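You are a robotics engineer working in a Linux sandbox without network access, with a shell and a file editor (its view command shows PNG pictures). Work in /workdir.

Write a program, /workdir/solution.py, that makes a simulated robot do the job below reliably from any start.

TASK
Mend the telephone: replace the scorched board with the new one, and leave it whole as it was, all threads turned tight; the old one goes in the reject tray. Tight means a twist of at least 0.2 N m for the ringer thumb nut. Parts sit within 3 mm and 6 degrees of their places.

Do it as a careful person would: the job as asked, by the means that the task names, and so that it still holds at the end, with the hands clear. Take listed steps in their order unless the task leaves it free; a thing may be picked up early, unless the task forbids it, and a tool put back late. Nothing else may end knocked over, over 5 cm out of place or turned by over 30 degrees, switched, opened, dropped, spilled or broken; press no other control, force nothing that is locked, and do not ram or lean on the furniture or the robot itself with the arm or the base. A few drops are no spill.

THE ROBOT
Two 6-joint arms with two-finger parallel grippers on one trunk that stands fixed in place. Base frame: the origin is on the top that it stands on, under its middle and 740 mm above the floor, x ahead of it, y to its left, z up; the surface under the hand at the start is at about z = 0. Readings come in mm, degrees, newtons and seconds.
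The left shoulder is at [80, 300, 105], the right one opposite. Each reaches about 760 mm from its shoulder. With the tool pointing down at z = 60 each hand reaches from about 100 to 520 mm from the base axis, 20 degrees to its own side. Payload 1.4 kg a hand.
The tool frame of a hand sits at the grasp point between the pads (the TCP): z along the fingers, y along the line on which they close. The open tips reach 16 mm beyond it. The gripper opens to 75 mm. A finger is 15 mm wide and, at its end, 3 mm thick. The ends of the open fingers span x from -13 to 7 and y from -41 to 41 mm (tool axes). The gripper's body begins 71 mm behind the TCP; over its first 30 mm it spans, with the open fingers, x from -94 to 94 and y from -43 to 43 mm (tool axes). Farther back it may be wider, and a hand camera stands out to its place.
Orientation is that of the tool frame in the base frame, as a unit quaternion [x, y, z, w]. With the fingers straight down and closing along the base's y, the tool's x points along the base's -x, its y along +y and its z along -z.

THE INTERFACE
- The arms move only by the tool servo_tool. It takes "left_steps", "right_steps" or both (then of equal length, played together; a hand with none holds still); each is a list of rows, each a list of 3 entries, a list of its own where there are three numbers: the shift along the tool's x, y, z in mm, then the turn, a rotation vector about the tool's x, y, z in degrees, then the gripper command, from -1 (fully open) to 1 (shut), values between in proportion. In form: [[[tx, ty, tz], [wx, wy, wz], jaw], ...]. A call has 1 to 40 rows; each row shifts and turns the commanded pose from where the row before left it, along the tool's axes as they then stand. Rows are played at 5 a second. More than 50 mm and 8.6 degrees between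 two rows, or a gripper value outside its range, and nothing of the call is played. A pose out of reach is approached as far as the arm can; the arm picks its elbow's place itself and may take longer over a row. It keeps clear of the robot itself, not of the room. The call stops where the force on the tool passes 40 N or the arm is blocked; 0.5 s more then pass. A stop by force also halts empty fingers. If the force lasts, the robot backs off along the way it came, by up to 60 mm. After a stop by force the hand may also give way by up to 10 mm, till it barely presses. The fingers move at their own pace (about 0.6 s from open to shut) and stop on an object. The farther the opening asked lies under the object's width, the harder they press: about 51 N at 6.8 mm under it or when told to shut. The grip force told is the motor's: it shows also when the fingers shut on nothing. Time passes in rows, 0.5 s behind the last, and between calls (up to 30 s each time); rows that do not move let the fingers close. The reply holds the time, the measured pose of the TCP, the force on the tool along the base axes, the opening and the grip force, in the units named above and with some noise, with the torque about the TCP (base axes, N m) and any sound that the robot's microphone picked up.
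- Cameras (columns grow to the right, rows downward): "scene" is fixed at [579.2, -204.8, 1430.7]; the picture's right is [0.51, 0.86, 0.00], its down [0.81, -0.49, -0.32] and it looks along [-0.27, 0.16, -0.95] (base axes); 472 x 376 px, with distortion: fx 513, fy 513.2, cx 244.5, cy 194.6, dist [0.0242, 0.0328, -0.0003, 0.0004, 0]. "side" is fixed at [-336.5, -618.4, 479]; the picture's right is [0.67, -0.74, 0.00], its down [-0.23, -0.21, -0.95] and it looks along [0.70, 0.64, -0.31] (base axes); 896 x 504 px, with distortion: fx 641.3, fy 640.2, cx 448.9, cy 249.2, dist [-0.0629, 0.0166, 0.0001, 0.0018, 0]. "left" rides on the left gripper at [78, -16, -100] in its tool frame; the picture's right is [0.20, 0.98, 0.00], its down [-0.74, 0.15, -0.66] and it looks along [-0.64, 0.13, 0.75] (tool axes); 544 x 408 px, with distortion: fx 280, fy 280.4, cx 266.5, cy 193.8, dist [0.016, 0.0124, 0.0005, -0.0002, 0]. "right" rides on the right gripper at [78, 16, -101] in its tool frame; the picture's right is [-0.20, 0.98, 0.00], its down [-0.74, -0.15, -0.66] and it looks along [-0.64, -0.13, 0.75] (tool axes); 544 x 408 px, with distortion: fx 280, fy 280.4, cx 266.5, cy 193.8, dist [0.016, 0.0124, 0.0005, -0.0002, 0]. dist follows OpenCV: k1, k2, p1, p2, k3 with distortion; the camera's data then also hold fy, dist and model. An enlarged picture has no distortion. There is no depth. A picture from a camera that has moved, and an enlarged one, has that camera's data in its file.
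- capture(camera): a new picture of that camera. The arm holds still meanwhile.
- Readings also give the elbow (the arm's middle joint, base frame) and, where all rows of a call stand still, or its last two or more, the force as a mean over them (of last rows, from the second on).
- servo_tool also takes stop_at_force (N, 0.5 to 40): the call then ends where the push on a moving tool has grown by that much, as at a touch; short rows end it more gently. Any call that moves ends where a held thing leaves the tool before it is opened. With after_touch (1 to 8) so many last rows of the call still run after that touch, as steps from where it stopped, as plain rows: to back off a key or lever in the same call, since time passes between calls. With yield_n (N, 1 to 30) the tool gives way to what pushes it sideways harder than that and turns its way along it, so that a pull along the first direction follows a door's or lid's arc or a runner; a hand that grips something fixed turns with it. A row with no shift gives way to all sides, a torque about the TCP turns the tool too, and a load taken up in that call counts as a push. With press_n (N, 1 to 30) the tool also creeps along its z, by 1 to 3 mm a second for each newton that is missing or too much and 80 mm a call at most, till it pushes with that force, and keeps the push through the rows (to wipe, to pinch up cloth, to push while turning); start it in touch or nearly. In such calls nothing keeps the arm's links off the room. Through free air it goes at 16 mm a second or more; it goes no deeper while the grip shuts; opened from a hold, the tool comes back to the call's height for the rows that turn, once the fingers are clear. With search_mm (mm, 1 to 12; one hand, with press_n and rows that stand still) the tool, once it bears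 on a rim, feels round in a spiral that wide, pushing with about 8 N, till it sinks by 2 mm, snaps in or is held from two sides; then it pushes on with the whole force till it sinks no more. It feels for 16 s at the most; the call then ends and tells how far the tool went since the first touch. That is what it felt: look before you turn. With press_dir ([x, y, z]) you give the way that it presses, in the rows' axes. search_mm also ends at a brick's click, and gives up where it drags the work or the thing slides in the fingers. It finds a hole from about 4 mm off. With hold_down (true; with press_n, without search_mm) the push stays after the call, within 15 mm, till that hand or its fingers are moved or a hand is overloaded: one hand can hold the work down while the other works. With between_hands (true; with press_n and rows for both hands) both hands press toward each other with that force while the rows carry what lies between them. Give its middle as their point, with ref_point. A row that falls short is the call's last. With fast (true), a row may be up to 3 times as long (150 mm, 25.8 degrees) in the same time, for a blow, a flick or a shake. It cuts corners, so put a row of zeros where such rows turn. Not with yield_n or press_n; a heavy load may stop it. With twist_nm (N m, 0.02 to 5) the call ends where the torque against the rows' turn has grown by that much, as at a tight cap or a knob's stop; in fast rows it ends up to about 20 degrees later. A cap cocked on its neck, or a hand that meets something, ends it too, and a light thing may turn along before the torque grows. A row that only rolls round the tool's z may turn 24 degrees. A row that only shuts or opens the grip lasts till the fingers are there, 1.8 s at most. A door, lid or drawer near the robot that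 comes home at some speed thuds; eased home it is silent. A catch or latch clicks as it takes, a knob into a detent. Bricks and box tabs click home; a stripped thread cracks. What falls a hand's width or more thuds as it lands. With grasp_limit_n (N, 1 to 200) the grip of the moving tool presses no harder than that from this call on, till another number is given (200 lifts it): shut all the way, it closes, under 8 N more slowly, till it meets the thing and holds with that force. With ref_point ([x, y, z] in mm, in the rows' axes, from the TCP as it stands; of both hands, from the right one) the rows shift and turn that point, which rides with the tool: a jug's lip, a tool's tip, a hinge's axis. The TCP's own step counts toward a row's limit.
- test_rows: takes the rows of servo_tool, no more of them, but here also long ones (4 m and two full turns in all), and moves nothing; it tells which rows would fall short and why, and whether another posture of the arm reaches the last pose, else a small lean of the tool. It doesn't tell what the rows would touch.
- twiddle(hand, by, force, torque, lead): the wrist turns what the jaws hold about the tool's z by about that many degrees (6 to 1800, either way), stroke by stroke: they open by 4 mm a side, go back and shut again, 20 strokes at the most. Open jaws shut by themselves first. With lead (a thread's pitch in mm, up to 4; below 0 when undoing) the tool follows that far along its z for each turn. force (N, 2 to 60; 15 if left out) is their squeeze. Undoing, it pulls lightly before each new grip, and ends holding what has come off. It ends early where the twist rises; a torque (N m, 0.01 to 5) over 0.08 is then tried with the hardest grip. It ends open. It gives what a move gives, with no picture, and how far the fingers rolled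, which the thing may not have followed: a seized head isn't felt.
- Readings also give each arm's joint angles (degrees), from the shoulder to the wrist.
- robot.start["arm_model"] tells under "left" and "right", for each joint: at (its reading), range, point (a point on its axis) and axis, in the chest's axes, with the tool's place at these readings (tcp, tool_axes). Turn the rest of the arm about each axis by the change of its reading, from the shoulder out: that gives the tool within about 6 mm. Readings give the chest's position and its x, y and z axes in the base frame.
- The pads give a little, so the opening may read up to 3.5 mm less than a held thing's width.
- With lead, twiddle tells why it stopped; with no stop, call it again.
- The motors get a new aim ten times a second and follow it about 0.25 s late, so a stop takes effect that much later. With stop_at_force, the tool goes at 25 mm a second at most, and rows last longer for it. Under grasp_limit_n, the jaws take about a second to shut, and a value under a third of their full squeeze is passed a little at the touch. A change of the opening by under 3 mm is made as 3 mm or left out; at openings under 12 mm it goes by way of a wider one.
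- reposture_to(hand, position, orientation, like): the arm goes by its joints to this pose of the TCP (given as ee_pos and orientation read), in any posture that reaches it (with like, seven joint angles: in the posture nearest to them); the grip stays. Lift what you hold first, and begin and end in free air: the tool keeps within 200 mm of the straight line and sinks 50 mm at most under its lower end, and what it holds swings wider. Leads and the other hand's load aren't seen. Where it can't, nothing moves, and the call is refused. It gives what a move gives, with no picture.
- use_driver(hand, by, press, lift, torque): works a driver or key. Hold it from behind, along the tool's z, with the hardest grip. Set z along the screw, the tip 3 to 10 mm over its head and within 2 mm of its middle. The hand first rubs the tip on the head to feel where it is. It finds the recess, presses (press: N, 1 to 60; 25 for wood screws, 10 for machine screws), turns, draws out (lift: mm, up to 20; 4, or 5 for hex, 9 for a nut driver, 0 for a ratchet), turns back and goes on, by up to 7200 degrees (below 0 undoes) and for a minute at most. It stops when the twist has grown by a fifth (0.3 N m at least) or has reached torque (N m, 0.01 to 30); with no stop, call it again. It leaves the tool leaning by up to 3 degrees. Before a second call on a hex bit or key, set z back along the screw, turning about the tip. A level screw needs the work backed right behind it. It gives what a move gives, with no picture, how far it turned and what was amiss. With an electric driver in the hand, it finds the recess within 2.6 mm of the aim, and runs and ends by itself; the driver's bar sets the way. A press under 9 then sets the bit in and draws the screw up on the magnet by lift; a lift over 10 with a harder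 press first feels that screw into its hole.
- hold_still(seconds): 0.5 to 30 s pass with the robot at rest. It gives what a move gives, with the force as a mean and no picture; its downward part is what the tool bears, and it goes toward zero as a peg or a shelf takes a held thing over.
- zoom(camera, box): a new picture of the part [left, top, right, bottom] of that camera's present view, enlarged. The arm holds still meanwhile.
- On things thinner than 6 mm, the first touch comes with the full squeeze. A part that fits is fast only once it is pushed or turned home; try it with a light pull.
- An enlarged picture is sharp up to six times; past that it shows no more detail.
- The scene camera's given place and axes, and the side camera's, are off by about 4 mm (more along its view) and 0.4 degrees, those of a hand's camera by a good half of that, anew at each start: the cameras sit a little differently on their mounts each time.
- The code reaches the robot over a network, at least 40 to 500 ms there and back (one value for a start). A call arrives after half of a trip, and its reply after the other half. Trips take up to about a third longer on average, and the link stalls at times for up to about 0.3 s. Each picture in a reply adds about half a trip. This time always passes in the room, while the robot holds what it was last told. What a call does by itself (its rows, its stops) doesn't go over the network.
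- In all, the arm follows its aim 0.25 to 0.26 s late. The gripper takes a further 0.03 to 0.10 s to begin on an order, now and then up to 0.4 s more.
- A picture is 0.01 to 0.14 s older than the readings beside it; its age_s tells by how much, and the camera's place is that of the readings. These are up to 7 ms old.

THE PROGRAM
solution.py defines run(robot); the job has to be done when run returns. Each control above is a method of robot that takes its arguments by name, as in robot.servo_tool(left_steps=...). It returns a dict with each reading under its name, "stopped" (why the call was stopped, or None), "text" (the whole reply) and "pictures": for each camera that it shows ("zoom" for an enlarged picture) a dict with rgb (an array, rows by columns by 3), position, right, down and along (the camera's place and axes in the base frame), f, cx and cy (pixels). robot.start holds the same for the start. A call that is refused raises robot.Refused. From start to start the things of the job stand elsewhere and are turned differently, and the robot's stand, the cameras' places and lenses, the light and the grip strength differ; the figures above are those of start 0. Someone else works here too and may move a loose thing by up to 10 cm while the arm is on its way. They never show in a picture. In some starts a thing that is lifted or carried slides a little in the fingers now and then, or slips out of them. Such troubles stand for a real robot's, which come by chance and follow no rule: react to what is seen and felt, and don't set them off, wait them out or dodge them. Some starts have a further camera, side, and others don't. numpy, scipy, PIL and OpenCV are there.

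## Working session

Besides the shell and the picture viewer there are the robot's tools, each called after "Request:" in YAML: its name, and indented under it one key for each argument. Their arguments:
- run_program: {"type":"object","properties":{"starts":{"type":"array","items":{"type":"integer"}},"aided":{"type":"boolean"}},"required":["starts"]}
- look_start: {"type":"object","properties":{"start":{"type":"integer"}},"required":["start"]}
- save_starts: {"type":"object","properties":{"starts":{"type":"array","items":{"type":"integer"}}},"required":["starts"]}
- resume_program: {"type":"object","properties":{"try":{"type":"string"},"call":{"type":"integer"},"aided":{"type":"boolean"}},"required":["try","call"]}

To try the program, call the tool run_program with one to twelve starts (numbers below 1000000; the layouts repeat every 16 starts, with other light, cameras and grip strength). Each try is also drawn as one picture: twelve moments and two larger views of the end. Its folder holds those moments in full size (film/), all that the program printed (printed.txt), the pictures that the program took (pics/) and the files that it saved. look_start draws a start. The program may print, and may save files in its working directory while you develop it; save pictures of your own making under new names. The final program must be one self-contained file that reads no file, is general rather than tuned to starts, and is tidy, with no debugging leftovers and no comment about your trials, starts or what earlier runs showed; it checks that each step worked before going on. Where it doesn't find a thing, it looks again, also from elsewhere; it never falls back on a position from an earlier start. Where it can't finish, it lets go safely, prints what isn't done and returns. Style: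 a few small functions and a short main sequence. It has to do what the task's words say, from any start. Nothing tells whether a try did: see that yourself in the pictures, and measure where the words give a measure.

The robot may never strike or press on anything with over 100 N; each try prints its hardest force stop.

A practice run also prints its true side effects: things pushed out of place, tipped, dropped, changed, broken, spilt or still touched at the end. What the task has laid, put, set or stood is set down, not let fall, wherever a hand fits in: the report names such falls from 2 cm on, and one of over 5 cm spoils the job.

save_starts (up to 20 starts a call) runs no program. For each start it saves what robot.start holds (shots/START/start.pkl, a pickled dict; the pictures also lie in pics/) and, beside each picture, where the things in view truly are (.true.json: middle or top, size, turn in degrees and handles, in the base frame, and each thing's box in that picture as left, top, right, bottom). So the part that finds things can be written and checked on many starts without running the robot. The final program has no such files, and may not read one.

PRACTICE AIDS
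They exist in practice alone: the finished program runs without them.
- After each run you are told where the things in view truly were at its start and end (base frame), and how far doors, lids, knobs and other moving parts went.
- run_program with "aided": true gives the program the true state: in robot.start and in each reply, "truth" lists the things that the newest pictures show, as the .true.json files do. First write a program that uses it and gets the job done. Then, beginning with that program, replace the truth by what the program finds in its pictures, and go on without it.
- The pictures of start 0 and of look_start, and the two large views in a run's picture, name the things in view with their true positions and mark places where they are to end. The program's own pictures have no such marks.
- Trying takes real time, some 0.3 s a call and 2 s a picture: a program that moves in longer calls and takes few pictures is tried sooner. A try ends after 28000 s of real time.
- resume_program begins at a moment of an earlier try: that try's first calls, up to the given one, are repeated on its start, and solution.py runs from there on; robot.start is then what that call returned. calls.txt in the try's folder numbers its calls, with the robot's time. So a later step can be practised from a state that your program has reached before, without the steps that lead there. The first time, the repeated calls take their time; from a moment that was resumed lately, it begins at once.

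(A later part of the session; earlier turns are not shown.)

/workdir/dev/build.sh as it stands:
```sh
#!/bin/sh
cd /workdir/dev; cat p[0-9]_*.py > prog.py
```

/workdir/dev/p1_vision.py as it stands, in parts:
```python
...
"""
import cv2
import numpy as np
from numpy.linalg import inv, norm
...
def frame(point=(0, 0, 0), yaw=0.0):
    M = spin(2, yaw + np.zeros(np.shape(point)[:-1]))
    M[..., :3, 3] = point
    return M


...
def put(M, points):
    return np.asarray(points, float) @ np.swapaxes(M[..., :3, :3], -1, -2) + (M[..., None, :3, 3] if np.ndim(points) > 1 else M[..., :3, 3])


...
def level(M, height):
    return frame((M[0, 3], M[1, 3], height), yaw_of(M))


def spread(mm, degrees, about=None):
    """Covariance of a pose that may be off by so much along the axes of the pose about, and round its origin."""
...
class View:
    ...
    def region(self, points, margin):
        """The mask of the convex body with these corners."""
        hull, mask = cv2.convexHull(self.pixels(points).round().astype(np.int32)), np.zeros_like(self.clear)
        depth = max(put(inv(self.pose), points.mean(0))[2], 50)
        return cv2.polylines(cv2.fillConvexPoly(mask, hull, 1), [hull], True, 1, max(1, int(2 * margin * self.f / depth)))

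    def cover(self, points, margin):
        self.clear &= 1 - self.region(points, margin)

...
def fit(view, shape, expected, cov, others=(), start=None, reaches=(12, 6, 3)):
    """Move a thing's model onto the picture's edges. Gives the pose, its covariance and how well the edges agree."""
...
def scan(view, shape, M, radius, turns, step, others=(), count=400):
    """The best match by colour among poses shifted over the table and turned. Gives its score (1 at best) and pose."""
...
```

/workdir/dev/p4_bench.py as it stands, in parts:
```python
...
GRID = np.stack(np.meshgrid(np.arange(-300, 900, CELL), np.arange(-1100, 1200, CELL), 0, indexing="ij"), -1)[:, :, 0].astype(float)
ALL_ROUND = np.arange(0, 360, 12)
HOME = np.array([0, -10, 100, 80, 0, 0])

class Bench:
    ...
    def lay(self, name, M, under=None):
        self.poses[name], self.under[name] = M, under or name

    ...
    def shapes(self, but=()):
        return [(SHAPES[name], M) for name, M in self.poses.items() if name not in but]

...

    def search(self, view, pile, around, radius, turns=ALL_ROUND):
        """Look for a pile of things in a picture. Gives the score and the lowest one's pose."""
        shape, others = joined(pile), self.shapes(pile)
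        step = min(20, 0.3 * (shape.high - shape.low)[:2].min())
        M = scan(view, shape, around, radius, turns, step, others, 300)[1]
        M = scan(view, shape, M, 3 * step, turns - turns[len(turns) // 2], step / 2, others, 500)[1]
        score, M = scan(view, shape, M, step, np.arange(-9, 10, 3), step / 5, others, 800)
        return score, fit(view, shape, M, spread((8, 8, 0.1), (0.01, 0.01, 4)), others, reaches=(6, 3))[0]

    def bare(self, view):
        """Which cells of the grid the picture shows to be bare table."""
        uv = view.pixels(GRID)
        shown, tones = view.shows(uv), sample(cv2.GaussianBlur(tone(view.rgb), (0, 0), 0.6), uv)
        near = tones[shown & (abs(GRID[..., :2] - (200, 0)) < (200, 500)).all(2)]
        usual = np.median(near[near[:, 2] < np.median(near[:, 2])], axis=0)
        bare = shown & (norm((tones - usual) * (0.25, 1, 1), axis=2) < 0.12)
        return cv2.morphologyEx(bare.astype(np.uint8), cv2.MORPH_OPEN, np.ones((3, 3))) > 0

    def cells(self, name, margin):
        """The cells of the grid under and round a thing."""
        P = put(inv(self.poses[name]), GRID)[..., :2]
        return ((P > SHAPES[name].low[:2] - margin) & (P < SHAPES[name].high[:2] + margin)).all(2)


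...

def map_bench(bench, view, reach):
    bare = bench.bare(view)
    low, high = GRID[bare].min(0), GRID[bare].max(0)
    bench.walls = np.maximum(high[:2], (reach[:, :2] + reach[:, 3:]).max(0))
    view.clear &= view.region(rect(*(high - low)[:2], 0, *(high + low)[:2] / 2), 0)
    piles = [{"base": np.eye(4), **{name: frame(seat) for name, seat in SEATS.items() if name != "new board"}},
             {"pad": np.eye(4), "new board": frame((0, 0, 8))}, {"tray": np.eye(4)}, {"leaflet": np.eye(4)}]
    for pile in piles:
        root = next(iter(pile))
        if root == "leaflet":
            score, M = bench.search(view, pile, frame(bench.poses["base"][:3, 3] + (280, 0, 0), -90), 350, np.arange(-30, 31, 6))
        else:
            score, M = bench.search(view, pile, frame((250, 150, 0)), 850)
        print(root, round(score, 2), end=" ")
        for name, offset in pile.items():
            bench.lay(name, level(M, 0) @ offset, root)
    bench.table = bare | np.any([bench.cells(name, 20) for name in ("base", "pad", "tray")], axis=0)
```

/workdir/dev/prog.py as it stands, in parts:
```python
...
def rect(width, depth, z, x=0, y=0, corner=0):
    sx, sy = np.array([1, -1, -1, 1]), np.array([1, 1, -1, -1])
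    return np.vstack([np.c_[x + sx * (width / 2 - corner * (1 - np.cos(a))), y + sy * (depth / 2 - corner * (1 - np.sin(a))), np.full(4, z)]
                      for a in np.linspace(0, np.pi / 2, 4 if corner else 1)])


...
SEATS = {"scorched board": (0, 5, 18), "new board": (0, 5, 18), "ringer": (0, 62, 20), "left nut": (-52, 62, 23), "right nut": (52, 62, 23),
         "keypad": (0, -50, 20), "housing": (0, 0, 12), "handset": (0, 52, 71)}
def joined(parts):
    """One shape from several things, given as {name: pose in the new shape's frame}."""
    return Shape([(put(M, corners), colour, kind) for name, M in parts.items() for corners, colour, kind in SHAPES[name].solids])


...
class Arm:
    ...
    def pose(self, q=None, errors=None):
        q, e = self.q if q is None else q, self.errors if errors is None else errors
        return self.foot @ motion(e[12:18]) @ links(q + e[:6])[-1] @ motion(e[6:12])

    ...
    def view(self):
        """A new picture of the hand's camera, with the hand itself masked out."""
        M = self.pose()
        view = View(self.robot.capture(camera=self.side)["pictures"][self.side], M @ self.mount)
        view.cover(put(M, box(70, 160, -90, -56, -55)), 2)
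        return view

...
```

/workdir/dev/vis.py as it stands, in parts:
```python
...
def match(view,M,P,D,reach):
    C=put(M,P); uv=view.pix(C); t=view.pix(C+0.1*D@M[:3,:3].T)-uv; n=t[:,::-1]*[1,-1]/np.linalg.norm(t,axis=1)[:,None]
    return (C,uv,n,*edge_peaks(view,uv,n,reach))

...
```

View /tmp/a.png

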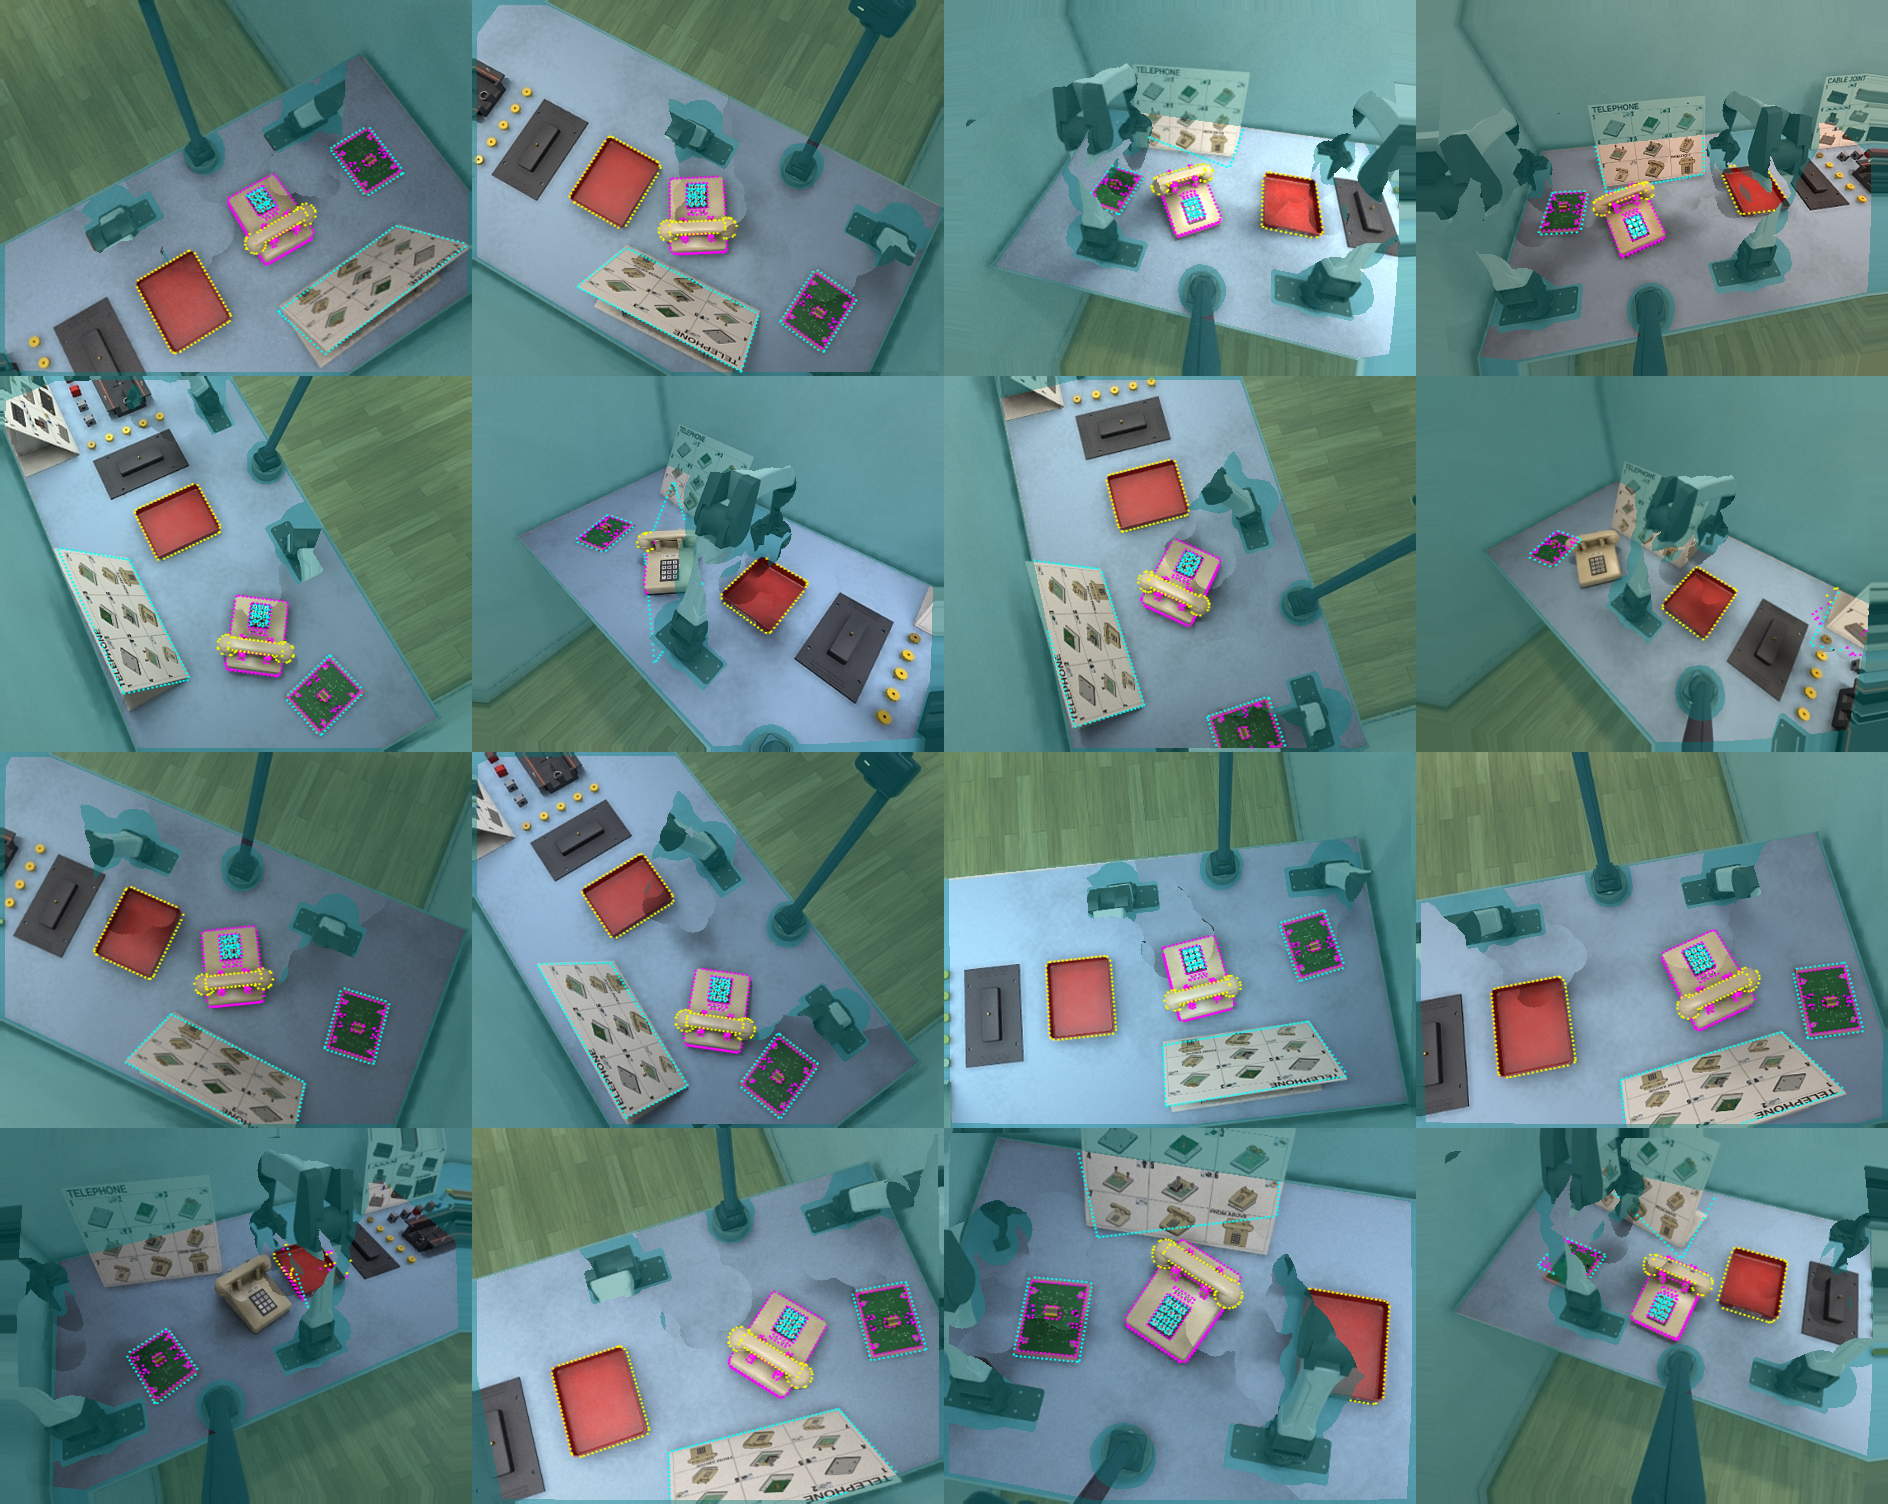

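```bash
cd /workdir/dev; python3 - <<'E'
s=open('p4_bench.py').read()
i=s.index('    def search('); j=s.index('    def bare(')
s=s[:i]+'''    def search(self, view, pile, centres, radius, turns=ALL_ROUND):
        """Look for a pile of things round each of these poses. Gives the best score and the lowest thing's pose."""
        shape, others = joined(pile), self.shapes(pile)
        step = min(20, 0.3 * (shape.high - shape.low)[:2].min())
        found = sorted((scan(view, shape, M, radius, turns, step, others, 300) for M in centres), key=lambda match: -match[0])
        found = [scan(view, shape, M, 2 * step, turns - turns[len(turns) // 2], step / 2, others, 500) for _, M in found[:3]]
        return scan(view, shape, max(found, key=lambda match: match[0])[1], step, np.arange(-9, 10, 3), step / 5, others, 800)

'''+s[j:]
i=s.index('def map_bench')
s=s[:i]+'''def map_bench(bench, view, reach):
    bare, whole = bench.bare(view), copy(view)
    low, high = GRID[bare].min(0), GRID[bare].max(0)
    bench.walls = np.maximum(high[:2], (reach[:, :2] + reach[:, 3:]).max(0))
    view.clear = view.clear & view.region(rect(*(high - low)[:2], 0, *(high + low)[:2] / 2), 0)
    tiles = [frame((x, y, 0)) for x in (130, 400) for y in np.arange(-540, 1000, 270)]
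    for pile in ({"tray": np.eye(4)}, {"pad": np.eye(4), "new board": frame((0, 0, 8))}, WHOLE_PHONE, {"leaflet": np.eye(4)}):
        root, shape = next(iter(pile)), joined(pile)
        if root == "leaflet":
            behind = [frame((bench.walls[0] - 150, bench.poses["base"][1, 3] + y, 0), -90) for y in range(-300, 301, 150)]
            score, M = bench.search(view, pile, behind, 120, np.arange(-20, 21, 5))
        else:
            score, M = bench.search(view, pile, tiles, 200)
        M, _, quality = fit(whole, shape, M, spread((15, 15, 0.1), (0.01, 0.01, 6)), bench.shapes(), reaches=(10, 6, 3))
        print(root, round(score, 2), round(quality, 2), end=" ")
        for name, offset in pile.items():
            bench.lay(name, level(M, 0) @ offset, root)
        view.cover(put(M, shape.points), 5)
    bench.table = bare | np.any([bench.cells(name, 20) for name in ("base", "pad", "tray")], axis=0)


'''
s=s.replace('HOME = np.array([0, -10, 100, 80, 0, 0])','''HOME, FOLDED = np.array([0, -32, 105, 80, 0, 0]), np.array([0, -10, 100, 80, 0, 0])
WHOLE_PHONE = {"base": np.eye(4), **{name: frame(seat) for name, seat in SEATS.items() if name != "new board"}}''')
open('p4_bench.py','w').write(s)
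s=open('p1_vision.py').read()
s=s.replace("import cv2\n","from copy import copy\n\nimport cv2\n")
open('p1_vision.py','w').write(s)
E
sed -i 's/^HOME, FOLDED = np.array(\[0, -32, 105, 80, 0, 0\])/HOME, FOLDED = np.array([0, -10, 100, 80, 0, 0])/' p4_bench.py; ./build.sh; python3 ts.py | sed 's/new board/nb/'
```

```text
tray 0.81 0.64 pad 0.79 0.5 base 0.84 0.31 leaflet 0.62 0.48 
 0 5.9 ('base', [11.0, 2.0, 0.0]) ('nb', [13.0, 1.0, -1.0]) ('tray', [11.0, 3.0, 0.0]) ('leaflet', [8.0, 11.0, -0.0]) [730. 610.] [730. 620.]
tray 0.82 0.57 pad 0.78 0.58 base 0.82 0.4 leaflet 0.63 0.46 
 1 6.1 ('base', [6.0, 5.0, -0.0]) ('nb', [1.0, 10.0, -1.0]) ('tray', [2.0, 7.0, 180.0]) ('leaflet', [3.0, 17.0, -0.0]) [680. 420.] [680. 420.]
tray 0.83 0.65 pad 0.76 0.41 base 0.66 0.4 leaflet 0.49 0.34 
 2 6.2 ('base', [2.0, 10.0, -1.0]) ('nb', [-2.0, 0.0, -1.0]) ('tray', [4.0, 1.0, -1.0]) ('leaflet', [4.0, 18.0, -3.0]) [740. 620.] [730. 620.]
tray 0.82 0.63 pad 0.77 0.5 base 0.74 0.44 leaflet 0.65 0.4 
 3 4.0 ('base', [-0.0, 13.0, -0.0]) ('nb', [-9.0, 11.0, -0.0]) ('tray', [7.0, 27.0, -1.0]) ('leaflet', [-8.0, 21.0, 0.0]) [750. 430.] [730. 420.]
tray 0.82 0.69 pad 0.77 0.56 base 0.8 0.48 leaflet 0.59 0.33 
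 4 4.6 ('base', [-2.0, 6.0, -1.0]) ('nb', [-6.0, 2.0, -1.0]) ('tray', [-4.0, 1.0, -0.0]) ('leaflet', [-847.0, 4.0, 3.0]) [730. 930.] [730. 920.]
tray 0.87 0.67 pad 0.77 0.54 base 0.8 0.43 leaflet 0.49 0.19 
 5 4.6 ('base', [3.0, 9.0, -0.0]) ('nb', [-5.0, 12.0, -1.0]) ('tray', [-0.0, 9.0, 180.0]) ('leaflet', [-1081.0, -127.0, -29.0]) [ 740. 1140.] [ 730. 1120.]
tray 0.8 0.58 pad 0.76 0.54 base 0.78 0.3 leaflet 0.65 0.42 
 6 6.2 ('base', [4.0, -5.0, -1.0]) ('nb', [2.0, 4.0, -1.0]) ('tray', [1.0, 2.0, -0.0]) ('leaflet', [3.0, 9.0, 1.0]) [730. 420.] [730. 420.]
tray 0.84 0.54 pad 0.66 0.39 base 0.71 0.38 leaflet 0.71 0.21 
 7 5.8 ('base', [1.0, 3.0, -0.0]) ('nb', [5.0, 1.0, -1.0]) ('tray', [-2.0, -1.0, -0.0]) ('leaflet', [38.0, -28.0, 3.0]) [ 630. 1020.] [ 630. 1020.]
tray 0.82 0.45 pad 0.77 0.51 base 0.81 0.33 leaflet 0.69 0.37 
 8 6.2 ('base', [-2.0, 2.0, -0.0]) ('nb', [-1.0, 3.0, -1.0]) ('tray', [-7.0, 1.0, 180.0]) ('leaflet', [-1.0, 6.0, 1.0]) [670. 670.] [680. 670.]
tray 0.81 0.62 pad 0.74 0.56 base 0.8 0.37 leaflet 0.66 0.3 
 9 6.4 ('base', [-2.0, -14.0, -0.0]) ('nb', [1.0, -8.0, -1.0]) ('tray', [4.0, -5.0, -180.0]) ('leaflet', [3.0, 3.0, 1.0]) [720. 520.] [730. 520.]
tray 0.81 0.53 pad 0.8 0.53 base 0.82 0.35 leaflet 0.67 0.46 
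 10 5.8 ('base', [-6.0, -2.0, 0.0]) ('nb', [-6.0, -3.0, -1.0]) ('tray', [-8.0, -1.0, -180.0]) ('leaflet', [-7.0, 8.0, -0.0]) [720. 430.] [730. 420.]
tray 0.82 0.43 pad 0.8 0.52 base 0.85 0.4 leaflet 0.76 0.46 
 11 6.1 ('base', [4.0, 1.0, -0.0]) ('nb', [7.0, 2.0, -1.0]) ('tray', [0.0, 1.0, 180.0]) ('leaflet', [5.0, 2.0, -0.0]) [720. 610.] [730. 620.]
tray 0.83 0.66 pad 0.77 0.49 base 0.71 0.31 leaflet 0.66 0.41 
 12 6.0 ('base', [3.0, 7.0, 0.0]) ('nb', [-1.0, 2.0, -1.0]) ('tray', [2.0, -0.0, 0.0]) ('leaflet', [-2.0, 8.0, 1.0]) [730. 420.] [730. 420.]
tray 0.82 0.4 pad 0.8 0.5 base 0.86 0.41 leaflet 0.77 0.45 
 13 6.8 ('base', [-3.0, 2.0, 0.0]) ('nb', [-0.0, 4.0, -1.0]) ('tray', [-5.0, 6.0, 0.0]) ('leaflet', [-1.0, 5.0, -1.0]) [730. 420.] [730. 420.]
tray 0.85 0.79 pad 0.82 0.51 base 0.74 0.35 leaflet 0.66 0.65 
 14 6.9 ('base', [-2.0, 17.0, 1.0]) ('nb', [5.0, 11.0, -1.0]) ('tray', [2.0, 10.0, 180.0]) ('leaflet', [3.0, 15.0, -0.0]) [690. 470.] [680. 470.]
tray 0.84 0.43 pad 0.73 0.45 base 0.74 0.33 leaflet 0.6 0.11 
 15 5.8 ('base', [-5.0, 12.0, 0.0]) ('nb', [-1.0, 6.0, 0.0]) ('tray', [-6.0, -4.0, -1.0]) ('leaflet', [44.0, 20.0, -13.0]) [720. 720.] [730. 720.]
```

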